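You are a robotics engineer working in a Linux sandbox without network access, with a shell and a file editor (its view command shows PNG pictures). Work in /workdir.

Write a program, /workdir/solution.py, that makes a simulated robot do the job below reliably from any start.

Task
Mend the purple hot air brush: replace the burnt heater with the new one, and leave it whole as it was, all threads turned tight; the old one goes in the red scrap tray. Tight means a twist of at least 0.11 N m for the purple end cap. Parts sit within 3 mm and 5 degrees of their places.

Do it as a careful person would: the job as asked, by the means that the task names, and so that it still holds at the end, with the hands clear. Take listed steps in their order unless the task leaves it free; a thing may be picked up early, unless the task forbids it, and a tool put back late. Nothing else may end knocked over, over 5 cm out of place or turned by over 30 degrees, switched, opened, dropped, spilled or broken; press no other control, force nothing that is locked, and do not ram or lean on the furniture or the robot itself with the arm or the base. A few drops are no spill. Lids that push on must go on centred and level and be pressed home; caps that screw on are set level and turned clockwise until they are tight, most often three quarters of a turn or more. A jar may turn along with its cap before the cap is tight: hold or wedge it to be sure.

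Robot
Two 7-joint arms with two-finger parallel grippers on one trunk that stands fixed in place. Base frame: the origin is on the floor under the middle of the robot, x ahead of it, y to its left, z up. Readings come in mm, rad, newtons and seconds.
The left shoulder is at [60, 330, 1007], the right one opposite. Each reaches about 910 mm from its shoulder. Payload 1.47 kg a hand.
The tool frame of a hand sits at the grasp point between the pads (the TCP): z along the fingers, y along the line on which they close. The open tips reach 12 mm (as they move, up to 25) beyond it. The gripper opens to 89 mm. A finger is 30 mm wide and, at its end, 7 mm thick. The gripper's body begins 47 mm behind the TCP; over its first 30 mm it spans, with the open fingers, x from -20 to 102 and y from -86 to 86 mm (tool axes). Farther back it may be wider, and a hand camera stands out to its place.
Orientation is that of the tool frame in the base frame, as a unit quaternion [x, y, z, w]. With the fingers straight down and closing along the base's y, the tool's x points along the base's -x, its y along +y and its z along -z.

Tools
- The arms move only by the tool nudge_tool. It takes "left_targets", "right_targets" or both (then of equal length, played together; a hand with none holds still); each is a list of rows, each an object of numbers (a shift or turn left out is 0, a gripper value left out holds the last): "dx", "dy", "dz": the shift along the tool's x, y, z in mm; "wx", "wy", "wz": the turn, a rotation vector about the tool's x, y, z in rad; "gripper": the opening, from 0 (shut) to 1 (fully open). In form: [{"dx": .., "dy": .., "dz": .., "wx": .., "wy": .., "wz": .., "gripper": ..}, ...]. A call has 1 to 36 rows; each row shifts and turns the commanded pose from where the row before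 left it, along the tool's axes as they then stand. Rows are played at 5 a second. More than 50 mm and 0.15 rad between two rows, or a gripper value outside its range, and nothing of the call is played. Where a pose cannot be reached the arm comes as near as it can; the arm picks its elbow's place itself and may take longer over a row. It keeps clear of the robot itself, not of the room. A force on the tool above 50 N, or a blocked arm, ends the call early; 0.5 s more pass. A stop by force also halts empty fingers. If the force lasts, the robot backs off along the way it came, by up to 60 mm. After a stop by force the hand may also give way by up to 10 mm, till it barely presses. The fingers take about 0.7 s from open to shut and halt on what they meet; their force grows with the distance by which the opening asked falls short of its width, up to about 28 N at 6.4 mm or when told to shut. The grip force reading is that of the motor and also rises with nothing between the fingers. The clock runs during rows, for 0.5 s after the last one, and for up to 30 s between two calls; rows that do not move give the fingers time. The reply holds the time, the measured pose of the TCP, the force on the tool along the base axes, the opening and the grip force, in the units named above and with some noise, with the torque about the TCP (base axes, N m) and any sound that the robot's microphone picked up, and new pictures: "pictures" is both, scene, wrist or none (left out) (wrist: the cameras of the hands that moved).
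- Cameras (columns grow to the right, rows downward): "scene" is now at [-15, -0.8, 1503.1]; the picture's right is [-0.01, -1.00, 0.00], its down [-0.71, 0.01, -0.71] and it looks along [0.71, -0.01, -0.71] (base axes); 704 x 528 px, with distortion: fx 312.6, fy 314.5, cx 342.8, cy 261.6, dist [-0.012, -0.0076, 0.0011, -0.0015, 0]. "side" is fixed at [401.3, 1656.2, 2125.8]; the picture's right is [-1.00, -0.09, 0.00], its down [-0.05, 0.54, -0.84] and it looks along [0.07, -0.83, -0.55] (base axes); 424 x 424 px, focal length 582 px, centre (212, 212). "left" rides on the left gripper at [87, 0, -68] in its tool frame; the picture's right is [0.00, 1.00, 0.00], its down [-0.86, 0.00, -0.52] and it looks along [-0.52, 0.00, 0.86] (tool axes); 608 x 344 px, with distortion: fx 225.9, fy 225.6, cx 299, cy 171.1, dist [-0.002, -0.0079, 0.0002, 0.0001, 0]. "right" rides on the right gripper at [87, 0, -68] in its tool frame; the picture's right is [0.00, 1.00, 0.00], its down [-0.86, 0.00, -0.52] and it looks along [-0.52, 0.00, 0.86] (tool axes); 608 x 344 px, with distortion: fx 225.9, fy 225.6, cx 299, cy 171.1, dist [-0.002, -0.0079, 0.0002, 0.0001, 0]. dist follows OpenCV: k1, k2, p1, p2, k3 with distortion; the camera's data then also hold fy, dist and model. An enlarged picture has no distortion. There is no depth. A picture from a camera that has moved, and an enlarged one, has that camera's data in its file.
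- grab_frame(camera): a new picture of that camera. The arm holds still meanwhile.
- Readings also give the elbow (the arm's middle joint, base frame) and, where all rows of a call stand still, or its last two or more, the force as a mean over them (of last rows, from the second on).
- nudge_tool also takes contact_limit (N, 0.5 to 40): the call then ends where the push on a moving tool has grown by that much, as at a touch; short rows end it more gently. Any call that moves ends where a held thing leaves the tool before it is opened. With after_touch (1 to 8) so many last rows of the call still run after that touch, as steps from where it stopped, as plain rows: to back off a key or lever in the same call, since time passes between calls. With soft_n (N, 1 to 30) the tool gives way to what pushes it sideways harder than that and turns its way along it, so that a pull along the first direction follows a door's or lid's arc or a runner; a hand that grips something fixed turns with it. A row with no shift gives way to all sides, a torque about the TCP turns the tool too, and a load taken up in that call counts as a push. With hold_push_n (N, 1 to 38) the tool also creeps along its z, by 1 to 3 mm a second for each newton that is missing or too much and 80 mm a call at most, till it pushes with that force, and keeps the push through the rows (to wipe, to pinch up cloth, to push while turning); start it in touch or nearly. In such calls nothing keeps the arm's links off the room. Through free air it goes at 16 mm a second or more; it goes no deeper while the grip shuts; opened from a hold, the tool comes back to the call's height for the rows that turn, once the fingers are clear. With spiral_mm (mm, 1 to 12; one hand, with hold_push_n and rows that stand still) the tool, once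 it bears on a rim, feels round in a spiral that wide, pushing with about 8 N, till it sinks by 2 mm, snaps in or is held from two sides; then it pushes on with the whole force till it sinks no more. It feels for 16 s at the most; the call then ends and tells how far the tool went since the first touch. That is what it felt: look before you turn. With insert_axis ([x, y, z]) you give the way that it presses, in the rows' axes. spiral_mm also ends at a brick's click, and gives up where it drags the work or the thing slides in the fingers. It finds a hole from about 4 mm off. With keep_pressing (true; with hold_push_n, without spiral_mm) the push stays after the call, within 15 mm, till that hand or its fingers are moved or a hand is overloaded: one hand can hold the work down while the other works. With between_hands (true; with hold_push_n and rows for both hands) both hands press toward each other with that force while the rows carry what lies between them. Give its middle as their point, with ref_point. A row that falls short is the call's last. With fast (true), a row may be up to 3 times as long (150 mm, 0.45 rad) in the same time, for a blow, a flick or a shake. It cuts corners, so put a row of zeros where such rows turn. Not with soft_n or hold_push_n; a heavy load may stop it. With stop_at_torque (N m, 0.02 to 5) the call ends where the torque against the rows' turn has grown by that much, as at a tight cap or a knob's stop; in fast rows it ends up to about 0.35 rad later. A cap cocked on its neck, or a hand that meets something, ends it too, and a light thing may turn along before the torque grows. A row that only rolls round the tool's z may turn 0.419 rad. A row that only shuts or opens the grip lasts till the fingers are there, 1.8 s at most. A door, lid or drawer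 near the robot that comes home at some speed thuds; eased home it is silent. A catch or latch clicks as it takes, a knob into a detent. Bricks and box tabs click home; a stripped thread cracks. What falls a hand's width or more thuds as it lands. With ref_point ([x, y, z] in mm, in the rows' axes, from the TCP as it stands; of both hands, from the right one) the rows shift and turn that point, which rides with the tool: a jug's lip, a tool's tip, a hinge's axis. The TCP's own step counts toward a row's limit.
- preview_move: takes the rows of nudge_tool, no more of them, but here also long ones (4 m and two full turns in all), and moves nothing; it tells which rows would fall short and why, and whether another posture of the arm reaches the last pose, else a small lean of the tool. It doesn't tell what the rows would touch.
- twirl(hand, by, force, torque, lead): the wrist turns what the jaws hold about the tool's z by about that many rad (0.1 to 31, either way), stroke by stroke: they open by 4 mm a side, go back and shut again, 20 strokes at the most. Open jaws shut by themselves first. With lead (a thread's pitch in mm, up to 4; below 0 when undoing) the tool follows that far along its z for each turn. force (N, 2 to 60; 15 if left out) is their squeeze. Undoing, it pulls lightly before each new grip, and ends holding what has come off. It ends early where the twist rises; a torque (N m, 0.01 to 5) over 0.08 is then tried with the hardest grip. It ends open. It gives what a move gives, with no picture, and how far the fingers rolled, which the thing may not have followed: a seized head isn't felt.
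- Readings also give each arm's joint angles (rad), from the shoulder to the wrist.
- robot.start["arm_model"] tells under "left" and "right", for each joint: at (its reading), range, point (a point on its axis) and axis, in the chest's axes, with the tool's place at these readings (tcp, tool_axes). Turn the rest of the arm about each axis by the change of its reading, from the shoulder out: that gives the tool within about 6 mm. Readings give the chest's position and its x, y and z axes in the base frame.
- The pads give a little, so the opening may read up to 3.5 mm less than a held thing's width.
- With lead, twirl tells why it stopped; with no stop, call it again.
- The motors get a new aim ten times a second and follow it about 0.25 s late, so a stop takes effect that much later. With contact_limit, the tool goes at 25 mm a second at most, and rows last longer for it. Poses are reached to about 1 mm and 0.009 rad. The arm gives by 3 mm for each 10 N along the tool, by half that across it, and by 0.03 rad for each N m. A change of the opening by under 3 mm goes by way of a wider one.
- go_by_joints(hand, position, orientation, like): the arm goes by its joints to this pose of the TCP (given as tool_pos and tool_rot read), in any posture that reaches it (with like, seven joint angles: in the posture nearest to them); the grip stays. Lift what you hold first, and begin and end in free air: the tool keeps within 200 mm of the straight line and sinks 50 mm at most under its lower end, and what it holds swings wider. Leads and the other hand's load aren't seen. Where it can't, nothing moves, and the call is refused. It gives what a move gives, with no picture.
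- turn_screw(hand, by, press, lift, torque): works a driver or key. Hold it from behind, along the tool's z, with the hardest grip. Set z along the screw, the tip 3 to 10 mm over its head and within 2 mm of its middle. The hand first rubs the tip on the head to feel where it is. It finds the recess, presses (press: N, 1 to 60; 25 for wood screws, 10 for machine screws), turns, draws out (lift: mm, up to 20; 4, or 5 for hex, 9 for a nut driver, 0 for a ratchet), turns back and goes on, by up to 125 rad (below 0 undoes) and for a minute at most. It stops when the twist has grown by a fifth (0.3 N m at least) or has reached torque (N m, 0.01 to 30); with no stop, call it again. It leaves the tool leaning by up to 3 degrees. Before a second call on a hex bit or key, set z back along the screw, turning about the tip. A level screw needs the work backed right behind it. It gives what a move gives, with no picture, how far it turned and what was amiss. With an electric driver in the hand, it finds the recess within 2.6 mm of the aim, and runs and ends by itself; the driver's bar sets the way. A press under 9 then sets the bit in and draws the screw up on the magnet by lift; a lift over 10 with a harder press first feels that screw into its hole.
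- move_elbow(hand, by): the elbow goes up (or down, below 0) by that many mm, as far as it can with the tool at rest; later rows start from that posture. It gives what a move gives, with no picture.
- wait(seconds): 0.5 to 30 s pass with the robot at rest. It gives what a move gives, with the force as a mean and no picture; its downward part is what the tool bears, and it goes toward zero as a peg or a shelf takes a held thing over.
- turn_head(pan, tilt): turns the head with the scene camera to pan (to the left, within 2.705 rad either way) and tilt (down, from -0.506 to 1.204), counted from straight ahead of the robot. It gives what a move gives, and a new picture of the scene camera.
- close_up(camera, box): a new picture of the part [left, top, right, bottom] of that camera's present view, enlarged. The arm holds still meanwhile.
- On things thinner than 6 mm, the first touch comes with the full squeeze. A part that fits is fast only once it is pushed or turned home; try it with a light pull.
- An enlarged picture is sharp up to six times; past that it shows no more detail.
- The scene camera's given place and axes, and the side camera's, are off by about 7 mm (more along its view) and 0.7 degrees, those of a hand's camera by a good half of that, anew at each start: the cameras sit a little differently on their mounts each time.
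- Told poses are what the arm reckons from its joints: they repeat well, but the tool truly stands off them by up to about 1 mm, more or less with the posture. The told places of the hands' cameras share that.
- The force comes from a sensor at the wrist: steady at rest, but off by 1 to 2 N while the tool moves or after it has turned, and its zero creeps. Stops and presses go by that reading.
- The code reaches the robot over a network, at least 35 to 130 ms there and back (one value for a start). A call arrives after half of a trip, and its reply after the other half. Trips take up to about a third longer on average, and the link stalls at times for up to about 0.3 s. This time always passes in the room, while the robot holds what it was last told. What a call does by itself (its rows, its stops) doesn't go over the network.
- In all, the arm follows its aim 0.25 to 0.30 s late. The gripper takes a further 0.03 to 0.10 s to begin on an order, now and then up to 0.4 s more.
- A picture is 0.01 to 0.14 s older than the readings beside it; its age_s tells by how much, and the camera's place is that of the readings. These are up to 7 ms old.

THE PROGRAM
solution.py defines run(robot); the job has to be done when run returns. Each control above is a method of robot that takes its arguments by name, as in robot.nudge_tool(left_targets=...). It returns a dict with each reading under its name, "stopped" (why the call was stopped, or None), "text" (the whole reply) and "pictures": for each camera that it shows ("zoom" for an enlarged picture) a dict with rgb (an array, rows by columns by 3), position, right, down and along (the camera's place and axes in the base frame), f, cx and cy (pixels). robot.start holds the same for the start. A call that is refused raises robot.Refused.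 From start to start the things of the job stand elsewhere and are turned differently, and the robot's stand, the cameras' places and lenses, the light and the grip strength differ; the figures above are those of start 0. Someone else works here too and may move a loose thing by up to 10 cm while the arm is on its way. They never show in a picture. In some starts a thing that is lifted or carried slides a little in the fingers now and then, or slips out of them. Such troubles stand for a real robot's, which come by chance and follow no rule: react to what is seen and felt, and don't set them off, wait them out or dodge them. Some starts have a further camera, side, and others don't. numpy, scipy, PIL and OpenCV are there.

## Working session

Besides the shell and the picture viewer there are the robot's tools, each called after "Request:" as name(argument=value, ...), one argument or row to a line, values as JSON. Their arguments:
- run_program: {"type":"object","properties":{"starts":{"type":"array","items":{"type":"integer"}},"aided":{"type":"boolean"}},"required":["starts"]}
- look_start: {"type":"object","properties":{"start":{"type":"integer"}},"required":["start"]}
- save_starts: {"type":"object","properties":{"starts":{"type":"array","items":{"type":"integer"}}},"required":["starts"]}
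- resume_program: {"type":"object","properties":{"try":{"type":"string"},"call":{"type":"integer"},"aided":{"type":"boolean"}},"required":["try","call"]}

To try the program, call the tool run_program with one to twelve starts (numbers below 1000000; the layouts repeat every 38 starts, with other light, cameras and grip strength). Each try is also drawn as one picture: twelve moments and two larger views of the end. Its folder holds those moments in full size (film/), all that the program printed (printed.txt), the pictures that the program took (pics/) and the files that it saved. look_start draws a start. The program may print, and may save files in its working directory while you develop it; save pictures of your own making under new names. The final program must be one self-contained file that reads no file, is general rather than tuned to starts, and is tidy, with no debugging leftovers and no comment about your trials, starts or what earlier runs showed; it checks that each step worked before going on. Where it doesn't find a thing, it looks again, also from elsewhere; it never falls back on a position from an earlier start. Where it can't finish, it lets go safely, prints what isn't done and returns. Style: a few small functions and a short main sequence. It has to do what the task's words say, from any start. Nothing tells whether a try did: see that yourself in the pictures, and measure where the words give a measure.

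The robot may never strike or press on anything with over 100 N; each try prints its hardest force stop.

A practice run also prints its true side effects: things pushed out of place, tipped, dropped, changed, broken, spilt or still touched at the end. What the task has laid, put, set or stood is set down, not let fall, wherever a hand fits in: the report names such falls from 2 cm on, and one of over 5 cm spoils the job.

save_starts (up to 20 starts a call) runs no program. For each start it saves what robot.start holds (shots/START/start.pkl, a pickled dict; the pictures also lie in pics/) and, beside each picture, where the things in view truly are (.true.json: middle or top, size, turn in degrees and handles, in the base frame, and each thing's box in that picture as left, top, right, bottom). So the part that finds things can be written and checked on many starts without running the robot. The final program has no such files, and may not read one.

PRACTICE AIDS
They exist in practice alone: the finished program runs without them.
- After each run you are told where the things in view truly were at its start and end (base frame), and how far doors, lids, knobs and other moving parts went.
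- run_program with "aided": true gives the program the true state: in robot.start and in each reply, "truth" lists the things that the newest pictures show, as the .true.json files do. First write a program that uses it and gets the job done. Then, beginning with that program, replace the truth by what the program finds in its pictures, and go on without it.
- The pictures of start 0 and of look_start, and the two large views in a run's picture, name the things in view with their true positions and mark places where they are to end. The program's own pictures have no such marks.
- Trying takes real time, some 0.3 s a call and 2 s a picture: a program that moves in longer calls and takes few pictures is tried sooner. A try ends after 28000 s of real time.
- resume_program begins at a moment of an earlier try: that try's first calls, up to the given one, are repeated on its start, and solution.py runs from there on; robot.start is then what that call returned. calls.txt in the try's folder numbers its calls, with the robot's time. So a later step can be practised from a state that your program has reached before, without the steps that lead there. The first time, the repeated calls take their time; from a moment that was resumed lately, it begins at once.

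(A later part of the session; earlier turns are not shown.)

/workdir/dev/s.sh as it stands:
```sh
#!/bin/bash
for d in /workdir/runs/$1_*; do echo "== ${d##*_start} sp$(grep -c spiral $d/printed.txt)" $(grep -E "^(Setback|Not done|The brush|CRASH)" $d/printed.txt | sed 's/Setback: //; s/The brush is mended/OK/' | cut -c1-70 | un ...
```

Request:
run_program(
  starts=[190,191,192,193,195,197,200,201,203,204,205,206],
  aided=true,
)

```text
start 190: the program ran to its end; ended at 1332 s after 763 calls; force stops 0; side effects: none; picture: runs/026_start190/film.png
truly, at the start (base frame, mm): bristle barrel middle [570.0, 90.0, 924.0], turned -90.0 degrees; new heater middle [644.0, 48.0, 800.0], turned 112.0 degrees; purple end cap middle [570.0, 90.0, 987.0], turned -90.0 degrees; scrap top [675.0, -130.0, 766.0], turned -90.0 degrees; purple brush handle middle [569.0, 90.0, 872.0], turned -90.0 degrees
truly, at the end (base frame, mm): mica sleeve middle [568.0, 90.0, 922.0], turned -90.0 degrees; air diffuser middle [569.0, 90.0, 967.0], turned -93.0 degrees; bristle barrel middle [610.0, 125.0, 786.0], turned 61.0 degrees; new heater middle [569.0, 90.0, 918.0], turned -137.0 degrees; purple end cap middle [527.0, 317.0, 774.0], turned 44.0 degrees; burnt heater middle [686.0, -130.0, 804.0], turned 170.0 degrees; scrap top [675.0, -130.0, 766.0], turned -90.0 degrees

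start 191: the program ran to its end; ended at 951 s after 509 calls; force stops 0; side effects: none; picture: runs/026_start191/film.png
truly, at the start (base frame, mm): bristle barrel middle [620.0, 140.0, 924.0], turned -90.0 degrees; new heater middle [557.0, 11.0, 800.0], turned 168.0 degrees; purple end cap middle [620.0, 140.0, 987.0], turned -90.0 degrees; scrap top [725.0, -80.0, 766.0], turned -90.0 degrees
truly, at the end (base frame, mm): mica sleeve middle [751.0, 334.0, 800.0], turned -90.0 degrees; air diffuser middle [670.0, 278.0, 769.0], turned -105.0 degrees; bristle barrel middle [664.0, 367.0, 812.0], turned -90.0 degrees; new heater middle [601.0, -81.0, 773.0], turned 77.0 degrees; purple end cap middle [581.0, 332.0, 774.0], turned 45.0 degrees; burnt heater middle [724.0, -79.0, 804.0], turned 170.0 degrees; scrap top [725.0, -80.0, 766.0], turned -90.0 degrees; brush leaflet middle [665.0, -446.0, 883.0], turned -71.0 degrees

start 192: the program ran to its end; ended at 860 s after 476 calls; force stops 0; side effects: none; picture: runs/026_start192/film.png
truly, at the start (base frame, mm): bristle barrel middle [620.0, 90.0, 924.0], turned -90.0 degrees; new heater middle [570.0, 8.0, 800.0], turned -144.0 degrees; purple end cap middle [620.0, 90.0, 987.0], turned -90.0 degrees; scrap top [671.0, -98.0, 766.0], turned -7.0 degrees
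truly, at the end (base frame, mm): bristle barrel middle [620.0, 91.0, 931.0], turned -89.0 degrees; new heater middle [620.0, 90.0, 919.0], turned -108.0 degrees; purple end cap middle [621.0, 90.0, 993.0], turned 27.0 degrees; burnt heater middle [674.0, -96.0, 804.0], turned -160.0 degrees; scrap top [671.0, -98.0, 766.0], turned -7.0 degrees; brush leaflet middle [655.0, -496.0, 883.0], turned -85.0 degrees

start 193: the program ran to its end; ended at 828 s after 475 calls; force stops 0; side effects: none; picture: runs/026_start193/film.png
truly, at the start (base frame, mm): bristle barrel middle [620.0, 40.0, 924.0], turned -90.0 degrees; new heater middle [604.0, -32.0, 800.0], turned -106.0 degrees; purple end cap middle [620.0, 40.0, 987.0], turned -90.0 degrees; scrap top [725.0, -180.0, 766.0], turned -90.0 degrees
truly, at the end (base frame, mm): bristle barrel middle [620.0, 41.0, 931.0], turned -89.0 degrees; new heater middle [620.0, 40.0, 919.0], turned -142.0 degrees; purple end cap middle [621.0, 40.0, 993.0], turned 18.0 degrees; burnt heater middle [727.0, -187.0, 804.0], turned 176.0 degrees; scrap top [725.0, -180.0, 766.0], turned -90.0 degrees

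start 195: the program ran to its end; ended at 875 s after 491 calls; force stops 0; side effects: none; picture: runs/026_start195/film.png
truly, at the start (base frame, mm): bristle barrel middle [570.0, 140.0, 924.0], turned -90.0 degrees; new heater middle [619.0, 209.0, 800.0], turned -84.0 degrees; purple end cap middle [570.0, 140.0, 987.0], turned -90.0 degrees; scrap top [602.0, -42.0, 766.0], turned -155.0 degrees; purple brush handle middle [569.0, 140.0, 872.0], turned -90.0 degrees
truly, at the end (base frame, mm): bristle barrel middle [569.0, 140.0, 931.0], turned -90.0 degrees; new heater middle [570.0, 141.0, 919.0], turned -41.0 degrees; purple end cap middle [570.0, 141.0, 993.0], turned 20.0 degrees; burnt heater middle [602.0, -43.0, 804.0], turned -180.0 degrees; scrap top [602.0, -42.0, 766.0], turned -155.0 degrees; brush leaflet middle [618.0, -410.0, 883.0], turned -75.0 degrees

start 197: the program ran to its end; ended at 1177 s after 607 calls; force stops 0; side effects: none; picture: runs/026_start197/film.png
truly, at the start (base frame, mm): bristle barrel middle [570.0, 90.0, 924.0], turned -90.0 degrees; new heater middle [495.0, 146.0, 800.0], turned 102.0 degrees; purple end cap middle [570.0, 90.0, 987.0], turned -90.0 degrees; scrap top [624.0, -101.0, 766.0], turned 92.0 degrees
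truly, at the end (base frame, mm): bristle barrel middle [569.0, 92.0, 931.0], turned -88.0 degrees; new heater middle [569.0, 91.0, 920.0], turned 160.0 degrees; purple end cap middle [570.0, 92.0, 994.0], turned 22.0 degrees; burnt heater middle [628.0, -104.0, 804.0], turned -175.0 degrees; scrap top [623.0, -101.0, 766.0], turned 93.0 degrees; brush leaflet middle [620.0, -468.0, 883.0], turned -76.0 degrees

start 200: the program ran to its end; ended at 656 s after 368 calls; force stops 0; side effects: hb heater is still touched; picture: runs/026_start200/film.png
truly, at the start (base frame, mm): bristle barrel middle [520.0, 90.0, 924.0], turned -90.0 degrees; new heater middle [363.0, -8.0, 759.0], turned -73.0 degrees; purple end cap middle [520.0, 90.0, 987.0], turned -90.0 degrees; scrap top [625.0, -130.0, 766.0], turned -90.0 degrees; purple brush handle middle [519.0, 90.0, 872.0], turned -90.0 degrees
truly, at the end (base frame, mm): bristle barrel middle [520.0, 90.0, 924.0], turned -90.0 degrees; new heater middle [73.0, 83.0, 151.0], turned -113.0 degrees; purple end cap middle [520.0, 90.0, 987.0], turned -90.0 degrees; scrap top [625.0, -130.0, 766.0], turned -90.0 degrees; brush leaflet middle [618.0, -470.0, 883.0], turned -103.0 degrees

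start 201: the program ran to its end; ended at 1202 s after 608 calls; force stops 0; side effects: none; picture: runs/026_start201/film.png
truly, at the start (base frame, mm): bristle barrel middle [670.0, 190.0, 924.0], turned -90.0 degrees; new heater middle [667.0, 258.0, 800.0], turned -45.0 degrees; purple end cap middle [670.0, 190.0, 987.0], turned -90.0 degrees; scrap top [775.0, -30.0, 766.0], turned -90.0 degrees
truly, at the end (base frame, mm): bristle barrel middle [671.0, 191.0, 932.0], turned -99.0 degrees; new heater middle [671.0, 190.0, 920.0], turned 8.0 degrees; purple end cap middle [671.0, 191.0, 994.0], turned 16.0 degrees; burnt heater middle [775.0, -33.0, 804.0], turned -171.0 degrees; scrap top [775.0, -30.0, 766.0], turned -90.0 degrees

start 203: the program ran to its end; ended at 870 s after 532 calls; force stops 0; side effects: none; picture: runs/026_start203/film.png
truly, at the start (base frame, mm): bristle barrel middle [670.0, 90.0, 924.0], turned -90.0 degrees; new heater middle [717.0, 37.0, 800.0], turned -121.0 degrees; purple end cap middle [670.0, 90.0, 987.0], turned -90.0 degrees; scrap top [687.0, -125.0, 766.0], turned 131.0 degrees
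truly, at the end (base frame, mm): bristle barrel middle [669.0, 90.0, 931.0], turned -90.0 degrees; new heater middle [669.0, 90.0, 919.0], turned 125.0 degrees; purple end cap middle [669.0, 90.0, 993.0], turned -53.0 degrees; burnt heater middle [687.0, -124.0, 804.0], turned -155.0 degrees; scrap top [687.0, -125.0, 766.0], turned 131.0 degrees

start 204: the program ran to its end; ended at 1354 s after 731 calls; force stops 0; side effects: none; picture: runs/026_start204/film.png
truly, at the start (base frame, mm): bristle barrel middle [520.0, 40.0, 924.0], turned -90.0 degrees; new heater middle [515.0, -35.0, 800.0], turned -158.0 degrees; purple end cap middle [520.0, 40.0, 987.0], turned -90.0 degrees; scrap top [625.0, -180.0, 766.0], turned -90.0 degrees; purple brush handle middle [519.0, 40.0, 872.0], turned -90.0 degrees
truly, at the end (base frame, mm): bristle barrel middle [521.0, 41.0, 932.0], turned -91.0 degrees; new heater middle [521.0, 42.0, 920.0], turned 115.0 degrees; purple end cap middle [522.0, 42.0, 996.0], turned -14.0 degrees; burnt heater middle [629.0, -179.0, 804.0], turned -170.0 degrees; scrap top [625.0, -179.0, 766.0], turned -90.0 degrees; brush leaflet middle [578.0, -563.0, 883.0], turned -83.0 degrees

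start 205: the program ran to its end; ended at 1067 s after 609 calls; force stops 0; side effects: none; picture: runs/026_start205/film.png
truly, at the start (base frame, mm): bristle barrel middle [670.0, 140.0, 924.0], turned -90.0 degrees; new heater middle [597.0, 107.0, 800.0], turned 95.0 degrees; purple end cap middle [670.0, 140.0, 987.0], turned -90.0 degrees; scrap top [726.0, -54.0, 766.0], turned 159.0 degrees
truly, at the end (base frame, mm): bristle barrel middle [672.0, 139.0, 931.0], turned -78.0 degrees; new heater middle [672.0, 140.0, 920.0], turned 17.0 degrees; purple end cap middle [673.0, 140.0, 994.0], turned -66.0 degrees; burnt heater middle [721.0, -53.0, 804.0], turned -165.0 degrees; scrap top [726.0, -54.0, 766.0], turned 159.0 degrees

start 206: the program ran to its end; ended at 869 s after 484 calls; force stops 0; side effects: none; picture: runs/026_start206/film.png
truly, at the start (base frame, mm): bristle barrel middle [520.0, 90.0, 924.0], turned -90.0 degrees; new heater middle [544.0, 157.0, 800.0], turned 63.0 degrees; purple end cap middle [520.0, 90.0, 987.0], turned -90.0 degrees; scrap top [601.0, -35.0, 766.0], turned 151.0 degrees; purple brush handle middle [519.0, 90.0, 872.0], turned -90.0 degrees
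truly, at the end (base frame, mm): bristle barrel middle [520.0, 90.0, 931.0], turned -90.0 degrees; new heater middle [520.0, 90.0, 919.0], turned 127.0 degrees; purple end cap middle [521.0, 91.0, 993.0], turned 22.0 degrees; burnt heater middle [603.0, -34.0, 804.0], turned -120.0 degrees; scrap top [601.0, -35.0, 766.0], turned 151.0 degrees; brush leaflet middle [576.0, -510.0, 883.0], turned -97.0 degrees
```

```bash
cd /workdir && ls && ls dev && dev/s.sh 026
```

```text
dev
pics
runs
shots
solution.py
start0
b.sh
c.sh
cal.pkl
e1.py
e2.py
e3.py
e4.py
e5.py
e6.py
e7.py
e8.py
e9.py
ed.py
fk.py
fv.py
hooks.py
lg.py
lib0.py
m.png
m1.png
main.py
main_v1.py
main_v2.py
main_v3.py
mont.py
p.sh
s.sh
t1.py
t10.py
t11.py
t12.py
t13.py
t14.py
t15.py
t2.py
t3.py
t4.py
t5.py
t6.py
t7.py
t8.py
t9.py
util.py
vis.py
x1.py
x2.py
x3.py
x4.py
== 190 sp0 X.|the bristle barrel slipped out of the fingers.|7 the bristle barrel does not lie where it seemed to.|Not done: put on the bristle barrel; put on the end cap.|
== 191 sp0 X.|7 no hand can get at the lying new heater.|Not done: put on the new heater; put on the mica sleeve; put on the ai|
== 192 sp0 X.|OK.|
== 193 sp0 X.|OK.|
== 195 sp0 the air diffuser slipped out of the fingers.|X.|OK.|
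== 197 sp10 X.|3 the new heater does not go onto the rod.|OK.|
== 200 sp0 the new heater slipped out of the fingers.|7 the new heater is nowhere in sight.|Not done: locate the new heater; take off the end cap; take off the br|
== 201 sp10 X.|2 the new heater does not go onto the rod.|the end cap is not where it should be.|OK.|
== 203 sp0 X.|OK.|
== 204 sp0 X.|3 the left hand fell short.|8 the end cap jams at the start of its thread.|Not done: put on the end cap.|
== 205 sp3 X.|the bristle barrel slipped out of the fingers.|OK.|
== 206 sp0 X.|OK.|
```

```bash
cd /workdir && sed -n 1,330p dev/main.py
```

```text
"""Replace the burnt heater of a hot air brush that stands in its holder on a green mat.

Heater, mica sleeve, air diffuser and bristle barrel are threaded on a rod and held by the end cap.
Lengths are in mm and angles in degrees. A part's place is its foot, the middle of its lower end.
A hand's pose is (x, y, z, heading, tilt): the fingers point down and lean by tilt toward the
heading, which is the side of the hand that carries the camera.
"""
import itertools
import re
from contextlib import suppress
from dataclasses import dataclass, replace
from functools import partial

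import cv2
import numpy as np
from scipy import ndimage
from scipy.optimize import least_squares, minimize
from scipy.spatial.transform import Rotation

EX, EY, UP = np.eye(3)
RISE, TURN = np.eye(5)[2:4]

TABLE, MAT, TRAY_FLOOR, TRAY_RIM, THREAD = 750, 762, 766, 792, 974  # heights over the floor
CRUISE = MAT + 105  # what travels sideways stays above this, and so above any part on the mat
PITCH = 0.8     # of the cap's thread
TIGHT = 0.16    # N m on the cap, with a margin over the 0.11 asked for
MARGIN = 20     # that a travelling hand keeps from things
SLACK = 16      # by which the fingers open wider than a part
GIVE = 0.7      # mm by which the arm yields to a newton
SURE = 1.45     # how much better than usual a part must match where its place was not known

# Colours as the least and greatest hue, saturation and value; hues run from -40 to 320.
MAT_RGB = 88, 120, 105  # in neutral light
GREEN = (115, 0.14, 0.2), (195, 1, 1)
RED = (-20, 0.42, 0.2), (13, 1, 1)
PURPLE = (230, 0.14, 0.12), (305, 1, 1)
ORANGE = (10, 0.45, 0.25), (42, 1, 1)
TAN = (25, 0.12, 0.1), (90, 0.5, 1)
WHITE = (-40, 0, 0.4), (320, 0.22, 1)
DARK = (-40, 0, 0), (320, 1, 0.38)


class Setback(Exception):
    """A step did not work; it may be tried again."""


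def require(condition, complaint):
    if not condition:
        raise Setback(complaint)


def cheapest(options, complaint):
    """What follows the least cost among tuples that begin with one."""
    cost, *choice = min(options, key=lambda option: option[0])
    require(cost < np.inf, complaint)
    return choice


@dataclass(eq=False)
class Part:
    """A round part; heights count from its foot."""
    name: str
    profile: list       # (height, radius) along its outside
    rims: list          # (height, radius) of the circles that show as edges
    colour: tuple
    match: float        # least edge match at which it counts as seen
    width: float = 0    # between the fingers
    seat: float = 0     # its foot on the brush, over the lower end of the rod's thread
    ignored: float = -1  # edges below this height are not fitted

    @property
    def length(self):
        return self.profile[-1][0]

    @property
    def radius(self):
        return max(self.width / 2, self.profile[0][1])


CAP = Part("end cap", [(0, 17.1), (18, 17.1), (25, 14.1)],
           [(0, 17.1), (19, 16.7), (25, 14.1)], PURPLE, 0.22, width=34, seat=2.5)
BARREL = Part("bristle barrel", [(0, 17.55), (100, 17.55)],
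              [(0, 17.55), (100, 17.55), (100, 3.15)], DARK, 0.19, width=47, seat=-100)
DIFFUSER = Part("air diffuser", [(0, 13.05), (9, 13.05), (15, 10.2)],
                [(0, 13.05), (9, 13.05), (15, 10.2), (15, 3.15)], ORANGE, 0.26, width=26, seat=-20)
SLEEVE = Part("mica sleeve", [(0, 12.45), (76, 12.45)],
              [(0, 12.45), (76, 12.45), (76, 11.05)], TAN, 0.26, width=24, seat=-96)
HEATER = Part("new heater", [(0, 13.35), (4, 13.35), (4.1, 9.2), (66, 9.2), (76, 5.5)],
              [(0, 13.35), (4, 13.35), (76, 5.5), (76, 3.15)], WHITE, 0.26, width=19, seat=-100)
BURNT = replace(HEATER, name="burnt heater", colour=DARK)
TIP = Part("rod's thread", [(0.7, 2.45), (7, 2.45), (8, 1.45)], [(0.7, 2.45), (7, 2.45)], WHITE, 0.28)


# Seeing

def unit(vectors):
    return vectors / np.linalg.norm(vectors, axis=-1, keepdims=True)


def square_to(axes, vectors):
    """The directions at right angles to the axes that come nearest to the vectors."""
    return unit(np.cross(axes, np.cross(vectors, axes)))


def grid(low, high, step, height):
    """Level points between two corners, in rows along x and columns along y."""
    x, y = np.mgrid[low[0]:high[0]:step, low[1]:high[1]:step]
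    return np.dstack([x, y, np.full(x.shape, float(height))])


class View:
    """A picture with its camera."""

    def __init__(self, picture, mount_error):
        told = np.array([picture[key] for key in ("right", "down", "along")])
        self.eye = picture["position"] + mount_error[:3] @ told
        self.axes = Rotation.from_rotvec(mount_error[3:]).as_matrix() @ told
        self.picture, self.rgb, self.f = picture, picture["rgb"], picture["f"]
        self.size, self.gain = np.array(self.rgb.shape[1::-1]), 1

    def project(self, points):
        local = (points - self.eye) @ self.axes.T
        return (self.picture["cx"], self.picture["cy"]) + self.f * local[..., :2] / np.maximum(local[..., 2:], 1)

    def covers(self, points):
        pixels = self.project(points)
        return ((pixels > 0) & (pixels < self.size)).all(-1)

    def sample(self, image, points):
        """An image's values at a two-dimensional array of points."""
        return cv2.remap(image, self.project(points).astype(np.float32), None, cv2.INTER_LINEAR)

    def balanced(self, brush):
        """This view, with its colours corrected by the mat around the brush."""
        cells = grid(brush - (60, 200, 0), brush + (150, 200, 0), 6, MAT)
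        self.gain = MAT_RGB / np.median(self.sample(self.rgb, cells)[self.covers(cells)], axis=0)
        return self

    def mask(self, colour):
        hsv = cv2.cvtColor(np.float32(cv2.blur(self.rgb, (3, 3)) / 255 * self.gain), cv2.COLOR_RGB2HSV)
        hsv[..., 0] = (hsv[..., 0] + 40) % 360 - 40
        return ((hsv >= colour[0]) & (hsv <= colour[1])).all(2).astype(np.float32)

    def edges(self, point, blur):
        """The products gx gx, gx gy and gy gy of the colour gradients, blurred by so many mm at the point."""
        blur = max(0.8, blur * self.f / np.linalg.norm(point - self.eye))
        image = cv2.GaussianBlur(np.log(self.rgb.astype(np.float32) + 25), None, blur)
        gx, gy = (cv2.Sobel(image, -1, *order, scale=0.31 * blur) for order in ((1, 0), (0, 1)))
        return np.dstack([(gx * gx).sum(2), (gx * gy).sum(2), (gy * gy).sum(2)])


def outline(part, foot, axis, view):
    """Points on the part's visible edges, and the edges' directions."""
    side = np.cross(axis, view.eye - foot + 1e-3)
    distance, side = np.linalg.norm(side), unit(side)
    front = np.cross(side, axis)
    points, tangents = [], []
    for height, radius in part.rims:
        angle = np.linspace(0, 2 * np.pi, int(24 + 2 * radius), endpoint=False)[:, None]
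        points.append(foot + height * axis + radius * (np.cos(angle) * front + np.sin(angle) * side))
        tangents.append(np.cos(angle) * side - np.sin(angle) * front)
    for (low, radius), (high, upper) in zip(part.profile, part.profile[1:]):
        if radius == upper and distance > 2 * radius:
            heights = np.linspace(low, high, int(4 + (high - low) / 5))[:, None]
            cos = radius / distance
            for sin in np.sqrt(1 - cos ** 2) * np.array([-1, 1]):
                points.append(foot + heights * axis + radius * (cos * front + sin * side))
                tangents.append(np.tile(axis, (len(heights), 1)))
    points, tangents = np.vstack(points), np.vstack(tangents)
    sight = points - foot + np.geomspace(1, 110, 40)[:, None, None] * unit(view.eye - points)
    solid = np.interp(sight @ axis, *np.transpose(part.profile), left=0, right=0)
    shown = (np.linalg.norm(np.cross(sight, axis), axis=-1) > solid - 0.2).all(0)
    shown &= (points - foot) @ axis > part.ignored
    return points[shown], tangents[shown]


def edge_match(part, foot, axis, view, edges, hinge=EY):
    """A function that rates changes of the part's pose (a shift, and a lean in rad about its top) from 0 to 1."""
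    points, tangents = outline(part, foot, axis, view)
    tx, ty = unit(view.project(points + 0.1 * tangents) - view.project(points)).T
    normals = np.stack([ty * ty, -2 * tx * ty, tx * tx], 1)
    swing = np.cross(hinge, points - foot - part.length * axis)

    def rate(changes):
        g = view.sample(edges, points + changes[:, None, :3] + changes[:, None, 3:] * swing)
        across = np.abs((g * normals).sum(-1))
        edge = np.maximum(0, np.sqrt(across) - 1.5 * np.sqrt(np.abs(g[..., 0] + g[..., 2] - across)))
        return (edge / (edge + 0.15)).mean(1)
    return rate


def shift(direction, step, span):
    """A freedom for fit: one step as a change of pose, and how many to try either way."""
    return [*(step * direction), 0], int(span / step)


def lean(part, step, span):
    """A freedom for fit that swings the part's foot."""
    return [0, 0, 0, step / part.length], int(span / step)


def fit(part, foot, axis, views, freedoms, hinge=EY):
    """Fit the part's edges to the views; gives its foot, its axis and the match."""
    steps = np.array([step for step, _ in freedoms], float)
    trials = np.array(list(itertools.product(*(range(-n, n + 1) for _, n in freedoms))))
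    for blur in (0.5, 0.3, 0.15):
        top = foot + part.length * axis
        rates = [edge_match(part, foot, axis, view, view.edges(top, blur), hinge) for view in views]

        def match(counts):
            return np.mean([rate(counts @ steps) for rate in rates], axis=0)
        scores = np.concatenate([match(chunk) for chunk in np.array_split(trials, len(trials) // 2000 + 1)])
        simplex = trials[scores.argmax()] + 0.5 * np.eye(len(steps) + 1, len(steps), -1)
        best = minimize(lambda counts: -match(counts[None])[0], simplex[0], method="Nelder-Mead",
                        options=dict(initial_simplex=simplex, xatol=0.02, fatol=1e-4))
        change = best.x @ steps
        axis = Rotation.from_rotvec(hinge * change[3]).apply(axis)
        foot, trials = top + change[:3] - part.length * axis, np.zeros((1, len(steps)))
    return foot, axis, -best.fun


def see(part, foot, views, spread, rise=0):
    """The foot of the upright part, within spread sideways and rise in height of a guess, or None."""
    freedoms = [shift(EX, 1, spread), shift(EY, 1, spread)]
    if rise:
        freedoms.append(shift(UP, 1 if len(views) > 1 else 3, rise))
    foot, _, match = fit(part, foot, UP, views, freedoms)
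    return foot if match > part.match else None


def lying_axis(part, yaw):
    taper = (part.profile[-2][1] - part.profile[0][1]) / part.length
    return unit(np.array([np.cos(np.radians(yaw)), np.sin(np.radians(yaw)), taper]))


def fit_loose(part, foot, axis, views, mat):
    """Fit the part as it stands, on the mat or the table beside it, or as it lies either way round."""
    guesses, freedoms = [(foot, axis)], [shift(EX, 1, 6), shift(EY, 1, 6)]
    if axis[2] < 0.9:
        guesses.append((foot + part.length * axis * (1, 1, 0), axis * (-1, -1, 1)))
        freedoms = [shift(axis, 2, 14), shift(np.cross(UP, axis), 1.5, 14), shift(UP, 3, 15), lean(part, 2, 10)]
    elif (foot != foot.clip(*mat))[:2].any():
        ray = foot + part.length / 2 * UP - views[0].eye
        guesses.append((foot + (TABLE - MAT) * ray / ray[2], axis))
    return max((fit(part, *guess, views, freedoms, UP) for guess in guesses), key=lambda found: found[2])


def scan(part, axes, view, low, high):
    """Feet and axes between two corners for which a wide view looks like the part, the likeliest first."""
    edges, mask, found = view.edges(low, 0.5), view.mask(part.colour), []
    changes = np.array([(x, y, 0, 0) for x in range(-20, 20, 2) for y in range(-20, 20, 2)], float)
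    for axis in axes:
        inside = np.array([part.length * share * axis + part.width / 3 * side
                           for share in (0.4, 0.6, 0.8, 1) for side in (EX, EY, -EX, -EY)])
        for tile in grid(low, high + 20, 40, MAT + (1 - axis[2]) * part.width / 2).reshape(-1, 3):
            coloured = view.sample(mask, tile + inside + changes[:, None, :3]).mean(1)
            if coloured.max() > 0.3 and view.covers(tile + inside).all():
                scores = (coloured > 0.3) * (edge_match(part, tile, axis, view, edges)(changes) + 0.1 * coloured)
                found.append((tile + changes[scores.argmax(), :3], axis, scores.max()))
    return [(foot, axis) for foot, axis, score in sorted(found, key=lambda guess: -guess[2]) if score > 0.3]


class Camera:
    def __init__(self, robot, name):
        self.robot, self.name = robot, name
        self.told = robot.start["pictures"][name]
        self.mount_error = np.zeros(6)

    def look(self, points, margin):
        """A close-up of the points, with so many mm around them."""
        view, points = View(self.told, self.mount_error), np.reshape(points, (-1, 3))
        pixels = view.project(points)
        extent = np.ptp(pixels, axis=0) + 2 * margin * view.f / np.linalg.norm(points - view.eye, axis=1).min()
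        size = view.size * np.clip((extent / view.size).max(), 1 / 6, 1)
        corner = np.clip((pixels.min(0) + pixels.max(0) - size) / 2, 0, view.size - size)
        reply = self.robot.close_up(camera=self.name, box=[int(edge) for edge in (*corner, *(corner + size))])
        return View(reply["pictures"]["zoom"], self.mount_error)

    def look_at(self, part, foot, spread, axis=UP):
        return self.look([foot, foot + part.length * axis], part.width / 2 + spread)

    def find(self, part, foot, spread, rise=0):
        return see(part, foot, [self.look_at(part, foot, spread + 4)], spread, rise)

    def calibrate(self, views, cap, doubt, spread=20):
        """Learn how the camera sits on its mount from views of the cap, known to within doubt; gives its foot."""
        feet = [see(CAP, cap, [view], spread, 12) for view in views]
        seen = [(view.picture, view.axes @ (foot + 15 * UP - view.eye))
                for view, foot in zip(views, feet) if foot is not None]
        require(len(seen) > 0.7 * len(views), f"the {self.name} camera does not see the end cap")

        def misfit(guess):
            terms = [(guess[:3] - cap) / (doubt, doubt, 0.3), guess[3:6] / 4, guess[6:] / 0.007]
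            for picture, middle in seen:
                view, ray = View(picture, guess[3:]), unit(middle)
                error = view.axes @ (guess[:3] + 15 * UP - view.eye) - middle
                terms += [np.cross(error, ray) / 0.3, [error @ ray * 135 ** 2 / (middle @ middle)]]
            return np.concatenate(terms)
        best = least_squares(misfit, np.r_[cap, self.mount_error], loss="soft_l1", f_scale=2).x
        self.mount_error = best[3:]
        return best[:3]


# Moving

def attitude(poses):
    """The tool's axes at one pose or several."""
    heading, tilt = poses[..., 3], poses[..., 4]
    return Rotation.from_euler("xyz", np.stack([180 + 0 * tilt, -tilt, heading], -1), degrees=True).as_matrix()


def fingertips(tilt):
    """How far the tilted fingers reach below the tool's point."""
    return 25 * np.cos(np.radians(tilt)) + 15 * np.sin(np.radians(abs(tilt)))


def grasp_pose(part, foot, heading, tilt, back=0):
    """Where a hand holds the part by its upper end, with the fingertips above its foot, or so much farther back."""
    pose = np.r_[foot + max(part.length - 3, fingertips(tilt) + 3) * UP, heading, tilt]
    return pose - np.r_[back * attitude(pose)[:, 2], 0, 0]


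def righting_poses(part, foot, axis):
    """Where a hand can hold the lying part, each with the tilt at which the part is then upright."""
    yaw, table = np.degrees(np.arctan2(axis[1], axis[0])), foot[2] - part.radius
    for turn, tilt, upright in ((0, -30, 60), (0, -20, 70), (180, 55, -35), (180, 62, -28)):
        point = foot + max(part.length - 24, fingertips(upright) + 3) * axis
        for turns in (-360, 0, 360):
            yield np.r_[point[:2], table + fingertips(tilt) + 2, yaw + turn + turns, tilt], upright
```

```bash
cd /workdir && sed -n 330,660p dev/main.py
```

```text
class Hand:
    POSTURE = [1.1, 0.5, -1.1, 1.5, 0.5, 1.3, 0.0]  # joint angles in rad

    def __init__(self, robot, side):
        self.robot, self.side = robot, side
        self.sign = 1 if side == "left" else -1
        self.shoulder = np.array([60, 330 * self.sign, 1007])
        self.home = np.array([320, 430 * self.sign, 1120, 0, 10.0])
        self.camera = Camera(robot, side)
        self.load = self.hold = None  # the part in the fingers; its foot and axis in the tool's frame
        self.latched = False          # whether the last sound of a catch was a snap, and not a pop
        self.origin = self.aim = self.tool(robot.start)
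        self.read(robot.start)

    def tool(self, reply):
        return np.array(reply[self.side + "_tool_pos"]), Rotation.from_quat(reply[self.side + "_tool_rot"]).as_matrix()

    def read(self, reply):
        self.position, self.axes = self.tool(reply)
        self.width = reply[self.side + "_gripper_width"]
        self.force = np.array(reply[self.side + "_contact_force"])
        self.twist = reply[self.side + "_torque"][2]
        self.roll = self.sign * np.degrees(reply[self.side + "_joint angles"][6])
        for sound in re.findall("heard:.*(snap|pop)", reply["text"]):
            self.latched = sound == "snap"
        first, turn = self.robot.start["pictures"][self.side], self.axes @ self.origin[1].T
        self.camera.told = dict(first, position=self.position + turn @ (first["position"] - self.origin[0]),
                                **{key: turn @ first[key] for key in ("right", "down", "along")})
        return reply

    def nudge(self, rows, **options):
        """Play rows; tells whether they ran to their end."""
        return not self.read(self.robot.nudge_tool(**{self.side + "_targets": rows}, **options))["stopped"]

    def azimuth(self, points):
        return np.degrees(np.arctan2(points[..., 1] - self.shoulder[1], points[..., 0] - self.shoulder[0]))

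    @property
    def pose(self):
        """The commanded pose, its heading counted the way that the wrist has turned."""
        _, pitch, heading = Rotation.from_matrix(self.aim[1]).as_euler("xyz", degrees=True)
        turns = round((self.azimuth(self.position) + self.roll - heading) / 360)
        return np.r_[self.aim[0], heading + 360 * turns, -pitch]

    @property
    def foot(self):
        return self.position + self.axes @ self.hold[0]

    @property
    def unloaded(self):
        """Where the tool would be if nothing pushed on it."""
        return self.position - GIVE * self.force * (np.linalg.norm(self.force) > 2.5)

    def move(self, goal, step=40, **options):
        """Go straight to a pose in rows of at most step; tells whether nothing stopped the hand."""
        change = goal - self.pose
        count = int(max(np.linalg.norm(change[:3]) / step, np.hypot(*change[3:]) / (20 if "fast" in options else 7)))
        rows, (position, axes) = [], self.aim
        for pose in np.linspace(self.pose, goal, count + 2)[1:]:
            row = *((pose[:3] - position) @ axes), *Rotation.from_matrix(axes.T @ attitude(pose)).as_rotvec()
            rows.append(dict(zip(("dx", "dy", "dz", "wx", "wy", "wz"), map(float, row))))
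            position, axes = pose[:3], attitude(pose)
        free = all(self.nudge(rows[first:first + 36], **options) for first in range(0, len(rows), 36))
        reached = self.unloaded if free else self.position
        trust = 0.3 if free and np.linalg.norm(reached - position) < 2 else 1
        self.aim = (position + trust * (reached - position),
                    Rotation.from_matrix([axes, self.axes]).mean([1 - trust, trust]).as_matrix())
        if self.load and self.width < 5:
            lost, self.load = self.load, None
            raise Setback(f"the {lost.name} slipped out of the fingers")
        return free

    def go(self, goal, step=40, **options):
        """Move, and make sure that the hand gets there."""
        for _ in range(2):
            require(self.move(goal, step, **options), f"the {self.side} hand was stopped on its way")
            if np.linalg.norm(self.position - goal[:3]) < 2:
                return
        require(np.linalg.norm(self.position - goal[:3]) < 6, f"the {self.side} hand fell short")

    def unwind(self, pose):
        """Go to the pose in a posture that is far from the joints' limits; tells whether the arm could."""
        try:
            self.read(self.robot.go_by_joints(hand=self.side, position=pose[:3].tolist(), like=self.POSTURE,
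                                              orientation=Rotation.from_matrix(attitude(pose)).as_quat().tolist()))
        except self.robot.Refused:
            return False
        self.aim = self.position, self.axes
        return True

    def open(self, width):
        self.load = None
        self.nudge([dict(gripper=width / 89)])

    def close_on(self, part, foot, axis=UP):
        self.nudge([dict(gripper=0)])
        if abs(self.width - part.width) > 4:
            self.open(part.width + SLACK)
            raise Setback(f"the fingers missed the {part.name}")
        self.load, self.hold = part, np.array([foot - self.position, axis]) @ self.axes * (1, 0, 1)

    def check_load(self):
        """See how the part sits in the fingers; it may have slid."""
        part, foot, axis, hinge = self.load, self.foot, self.axes @ self.hold[1], self.axes[:, 1]
        views, ahead = [self.camera.look_at(part, foot, 14, axis)], np.cross(hinge, axis)
        kept = fit(part, foot, axis, views, [shift(hinge, 1, 1), shift(ahead, 1, 2)])
        slid = fit(part, foot, axis, views, [shift(hinge, 1, 0), shift(ahead, 1, 12), shift(axis, 3, 15),
                                             lean(part, 1.5, part.length / 5)], hinge)
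        foot, axis, _ = slid if slid[2] > kept[2] + 0.1 else kept
        self.hold = np.array([foot - self.position, axis]) @ self.axes * (1, 0, 1)

    def placing(self, foot, heading):
        """The pose that holds the load upright with its foot there."""
        pose = np.r_[foot, heading, np.degrees(np.arctan2(self.hold[1, 0], -self.hold[1, 2]))]
        return pose - np.r_[attitude(pose) @ self.hold[0], 0, 0]

    def lower(self, by, push=3.5, step=1.5):
        """Go down slowly until something pushes back; tells whether it did."""
        return not self.move(self.pose - by * RISE, step, contact_limit=push)

    def feel_for_hole(self):
        self.move(self.pose + 2 * RISE)
        self.nudge([{}] * 3, hold_push_n=8, spiral_mm=5, insert_axis=(-UP @ self.axes).tolist())
        self.aim = self.unloaded, self.axes
        self.ease()

    def ease(self):
        """Stop pushing."""
        self.move(np.r_[self.position, self.pose[3:]])

    def lift(self, by, pull):
        """Raise the load unless that takes more than the pull; tells whether it came free."""
        return self.move(self.pose + 8 * RISE, pull / 7, contact_limit=pull) and \
            self.move(self.pose + max(by - 8, 0) * RISE, 5, contact_limit=pull)

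    def press_home(self):
        """Press the load into its catch; where no snap is heard, try it with a pull."""
        self.lower(10, 8, 0.7)
        self.ease()
        if not self.latched:
            require(not self.lift(8, 3), f"the {self.load.name} has not snapped in")
            self.lower(10, 8, 0.7)
            self.ease()

    def forearm(self, poses):
        """Where the wrist and the raised elbow are at these poses."""
        along, elbow = attitude(poses)[..., 2], np.zeros(3)
        flange = poses[..., :3] - 247 * along - self.shoulder
        for _ in range(2):
            wrist = flange + 76 * square_to(along, elbow - flange)
            stretch = np.linalg.norm(wrist, axis=-1, keepdims=True)
            cos = np.clip((stretch ** 2 + 298 ** 2 - 351 ** 2) / (2 * 298 * stretch), -1, 1)
            elbow = 298 * (cos * unit(wrist) + np.sqrt(1 - cos ** 2) * square_to(wrist, UP))
        return wrist + self.shoulder, elbow + self.shoulder

    def spare_reach(self, poses):
        """How much farther the arm could stretch, or its wrist turn or straighten, at these poses."""
        wrist, elbow = self.forearm(poses)
        bend = np.degrees(np.arccos((unit(wrist - elbow) * attitude(poses)[..., 2]).sum(-1)))
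        return np.min([643 - np.linalg.norm(wrist - self.shoulder, axis=-1),
                       140 - np.abs(poses[..., 3] - self.azimuth(poses)), bend - 15], axis=0)

    def balls(self, poses, opening):
        """For each pose the centres of balls that cover the forearm, the hand and its load; and their radii."""
        bars = [((x, -y, z), (x, y, z), radius) for x, y, z, radius in (
            (0, opening / 2, 11, 15), (0, opening / 2 + 12, -17, 16), (0, 36 + 0.38 * opening, -50, 18),  # fingers
            (3, 28, -72, 26), (0, 16, -105, 38), (-36, 15, -102, 22))]                                    # body
        bars += [((89, 0, -84), (86, 0, -108), 19), ((86, 0, -112), (30, 0, -112), 15),                   # camera
                 ((0, 0, -180), (0, 0, -260), 55)]                                                        # wrist
        if self.load:
            radius = self.load.radius
            bars.append(((1, radius) @ self.hold, (1, self.load.length) @ self.hold, radius))
        axes = attitude(poses)
        bars = [(*(poses[:, :3] + axes @ end for end in ends), radius) for *ends, radius in bars]
        bars.append((*self.forearm(poses), 80))
        return np.hstack([np.linspace(a, b, 7, axis=1) for a, b, _ in bars]), np.repeat([bar[2] for bar in bars], 7)


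def route(start, goal, clearance):
    """Poses that lead from start to goal, as clear of things as those two allow."""
    ends = np.array([start, goal])
    gaps = clearance(ends)
    slopes = 0.1 - gaps.clip(max=0) / 100  # at which the wanted gap grows away from the ends

    def free(a, b):
        poses = np.linspace(a, b, int(np.linalg.norm(b - a) / 8) + 2)
        wanted = (gaps + slopes * np.linalg.norm(poses[:, None] - ends, axis=2)).min(1)
        return (clearance(poses) > np.minimum(wanted, MARGIN) - 2).all()

    require(gaps[1] > 2, "there is no room for the hand")
    if free(start, goal):
        return [goal]
    low, high = ends.min(0) - (150, 150, 0, 20, 0), ends.max(0) + (100, 150, 100, 20, 0)
    vias = np.random.default_rng(0).uniform(low, high, (800, 5))
    vias = vias[clearance(vias) > gaps.min().clip(2, MARGIN)]
    firsts, lasts = ([via for via in vias if free(end, via)] for end in ends)
    ways = np.reshape([(start, a, b, goal) for a in firsts for b in lasts], (-1, 4, 5))
    for way in ways[np.argsort(np.linalg.norm(np.diff(ways, axis=1), axis=2).sum(1))][:5000]:
        if free(way[1], way[2]):
            return way[2:] if (way[1] == way[2]).all() else way[1:]
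    raise Setback("there is no clear way for the hand")


# The job

class Bench:
    """What is known of the bench, and the steps of the repair."""

    def __init__(self, robot):
        self.robot = robot
        self.hands = [Hand(robot, "left"), Hand(robot, "right")]
        self.head = Camera(robot, "scene")
        self.rod = None     # the lower end of the rod's thread
        self.mat = None     # its least and greatest corner
        self.feet = {}      # of the parts whose place is known
        self.turn = 0       # the hands' preferred heading, off the arm's line

    def hands_near(self, point):
        return sorted(self.hands, key=lambda hand: np.linalg.norm(point - hand.shoulder))

    @property
    def main(self):
        """The hand that does the fine work on the brush."""
        return self.hands_near(self.rod)[0]

    def seat(self, part):
        return self.rod + part.seat * UP

    def on_rod(self, points):
        return np.linalg.norm((points - self.rod)[..., :2], axis=-1).min() < 20

    def shift_rod(self, rod):
        self.feet.update({part: foot + rod - self.rod for part, foot in self.feet.items() if self.on_rod(foot)})
        self.rod = rod

    # Finding things

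    def find_brush(self):
        """Look for a purple cap over a barrel that is not, a purple handle and the green mat."""
        cells = grid((380, -450), (900, 450), 3, 0)
        pan, tilt = self.robot.start["head pan, tilt"]
        for turn in (0, 0.4, -0.4):
            self.head.told = self.robot.turn_head(pan=pan + turn, tilt=tilt)["pictures"]["scene"]
            view = self.head.look([cells + MAT * UP, cells + (THREAD + 30) * UP], 0)
            purple, green = view.mask(PURPLE), view.mask(GREEN)
            probes = [(purple, y, THREAD + z) for y in (-9, 9) for z in (6, 14, 22, -130, -145)]
            probes += [(1 - purple, y, THREAD + z) for y, z in ((-28, 14), (28, 14), (0, 50), (0, -35), (0, -70))]
            probes += [(green, y, MAT) for y in (-70, -45, 45, 70)]
            score = np.mean([view.sample(mask, cells + (0, y, z)) for mask, y, z in probes], axis=0)
            guess = cells.reshape(-1, 3)[ndimage.gaussian_filter(score, 1.5).argmax()] + THREAD * UP
            cap = self.head.find(CAP, guess, 20) if score.max() > 0.7 else None
            if cap is not None:
                return cap
        raise Setback("the brush is not in sight")

    def patch(self, colour, height):
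        """Cells around the brush, and which of them the head sees in large patches of that colour."""
        cells = grid(self.rod - (170, 400, 0), self.rod + (270, 400, 0), 4, height)
        view = self.head.look(cells, 0).balanced(self.rod)
        labels, _ = ndimage.label(ndimage.binary_opening(view.sample(view.mask(colour), cells) > 0.5))
        sizes = np.bincount(labels[np.abs(cells[..., 1] - self.rod[1]) < 270], minlength=labels.max() + 1)
        return cells, (labels > 0) & (sizes[labels] > 200)

    def find_mat(self):
        cells, green = self.patch(GREEN, MAT)
        require(green.sum() > 3000, "the mat is not in sight")
        return np.array([cells[green].min(0), cells[green].max(0)])

    def find_tray(self):
        cells, red = self.patch(RED, (TRAY_FLOOR + TRAY_RIM) / 2)
        require(red.sum() > 400, "the scrap tray is not in sight")
        return np.r_[cv2.minEnclosingCircle(cells[red][:, :2].astype(np.float32))[0], TRAY_FLOOR]

    def free_spot(self, hand):
        """A bare place on the mat, best on that hand's side, with room for the hand around it."""
        cells, bare = self.patch(GREEN, MAT)
        room = [4 * ndimage.distance_transform_edt(bare), np.linalg.norm((cells - self.rod)[..., :2], axis=2) / 3]
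        room += [np.linalg.norm(cells - foot, axis=2) / 2 for foot in self.feet.values()]
        room += [np.abs(cells[..., 1] - corner[1]) / 1.4 for corner in self.mat]
        room.append(np.where(hand.sign * (cells[..., 1] - self.rod[1]) > 0, 44, 33))
        room = np.min(room, axis=0).ravel()
        best = (room - 0.03 * np.linalg.norm(cells - hand.shoulder, axis=2).ravel()).argmax()
        require(room[best] > 28, "there is no free place on the mat")
        return cells.reshape(-1, 3)[best]

    def views_from(self, hand, position, attitudes, points, margin):
        """Close-ups from a position, at the attitudes (heading off the arm's line, tilt) or the nearest in reach."""
        hand.open(80)
        poses = np.array([np.r_[position, hand.azimuth(position) + turn, tilt]
                          for turn in range(-90, 91, 10) for tilt in range(0, 61, 5)])
        cramped, views = 10 * np.maximum(MARGIN - self.clearance(hand, poses), 0), []
        for turn, tilt in attitudes:
            costs = cramped + np.abs(poses[:, 3:] - (hand.azimuth(position) + turn, tilt)) @ (1, 1.5)
            self.travel(hand, poses[costs.argmin()])
            views.append(hand.camera.look(points, margin))
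        return views

    def sight_rod(self):
        """Measure the rod's tip, unless the cap hides it, for the brush shifts in its holder; gives the views."""
        ends = self.rod - 25 * UP, self.rod + 25 * UP
        views = self.views_from(self.main, self.rod + 72 * UP, [(-60, 0), (60, 0)], ends, 21)
        rod = see(TIP, self.rod + 2 * UP, views, 12, 5)
        if rod is not None:
            self.shift_rod(rod)
        return views

    def find_on_rod(self, part):
        views = self.sight_rod()
        return see(replace(part, ignored=part.length - 26, match=0.2), self.seat(part) + 6 * UP, views, 4, 10)

    def search(self, part, axes):
        """Look for a part from several places over the mat; gives its foot and axis, or None."""
        hand, region = self.main, self.mat + ((-110, -20, 0), (20, 20, 0))
        for offset in ((-120, -120), (-120, 150), (-180, 0)):
            position = self.rod + (*offset, 80)
            view, = self.views_from(hand, position, [(-hand.azimuth(position), 35)], region, 80)
            guesses = [(foot, axis) for foot, axis in scan(part, axes, view.balanced(self.rod), *region)
                       if not self.on_rod(np.linspace(view.eye, foot))  # hidden by the brush
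                       and all(np.linalg.norm(foot - other) > 20 for other in self.feet.values())]
            fits = [fit_loose(part, foot, axis, [hand.camera.look_at(part, foot, 14, axis)], self.mat)
                    for foot, axis in guesses[:4]]
            *found, match = max(fits, key=lambda found: found[2], default=[0])
            if match > SURE * part.match:
                return found
        return None

    def note(self, part, foot):
        """Keep where a part was seen, or forget its place if it was not."""
        self.feet.pop(part, None)
```

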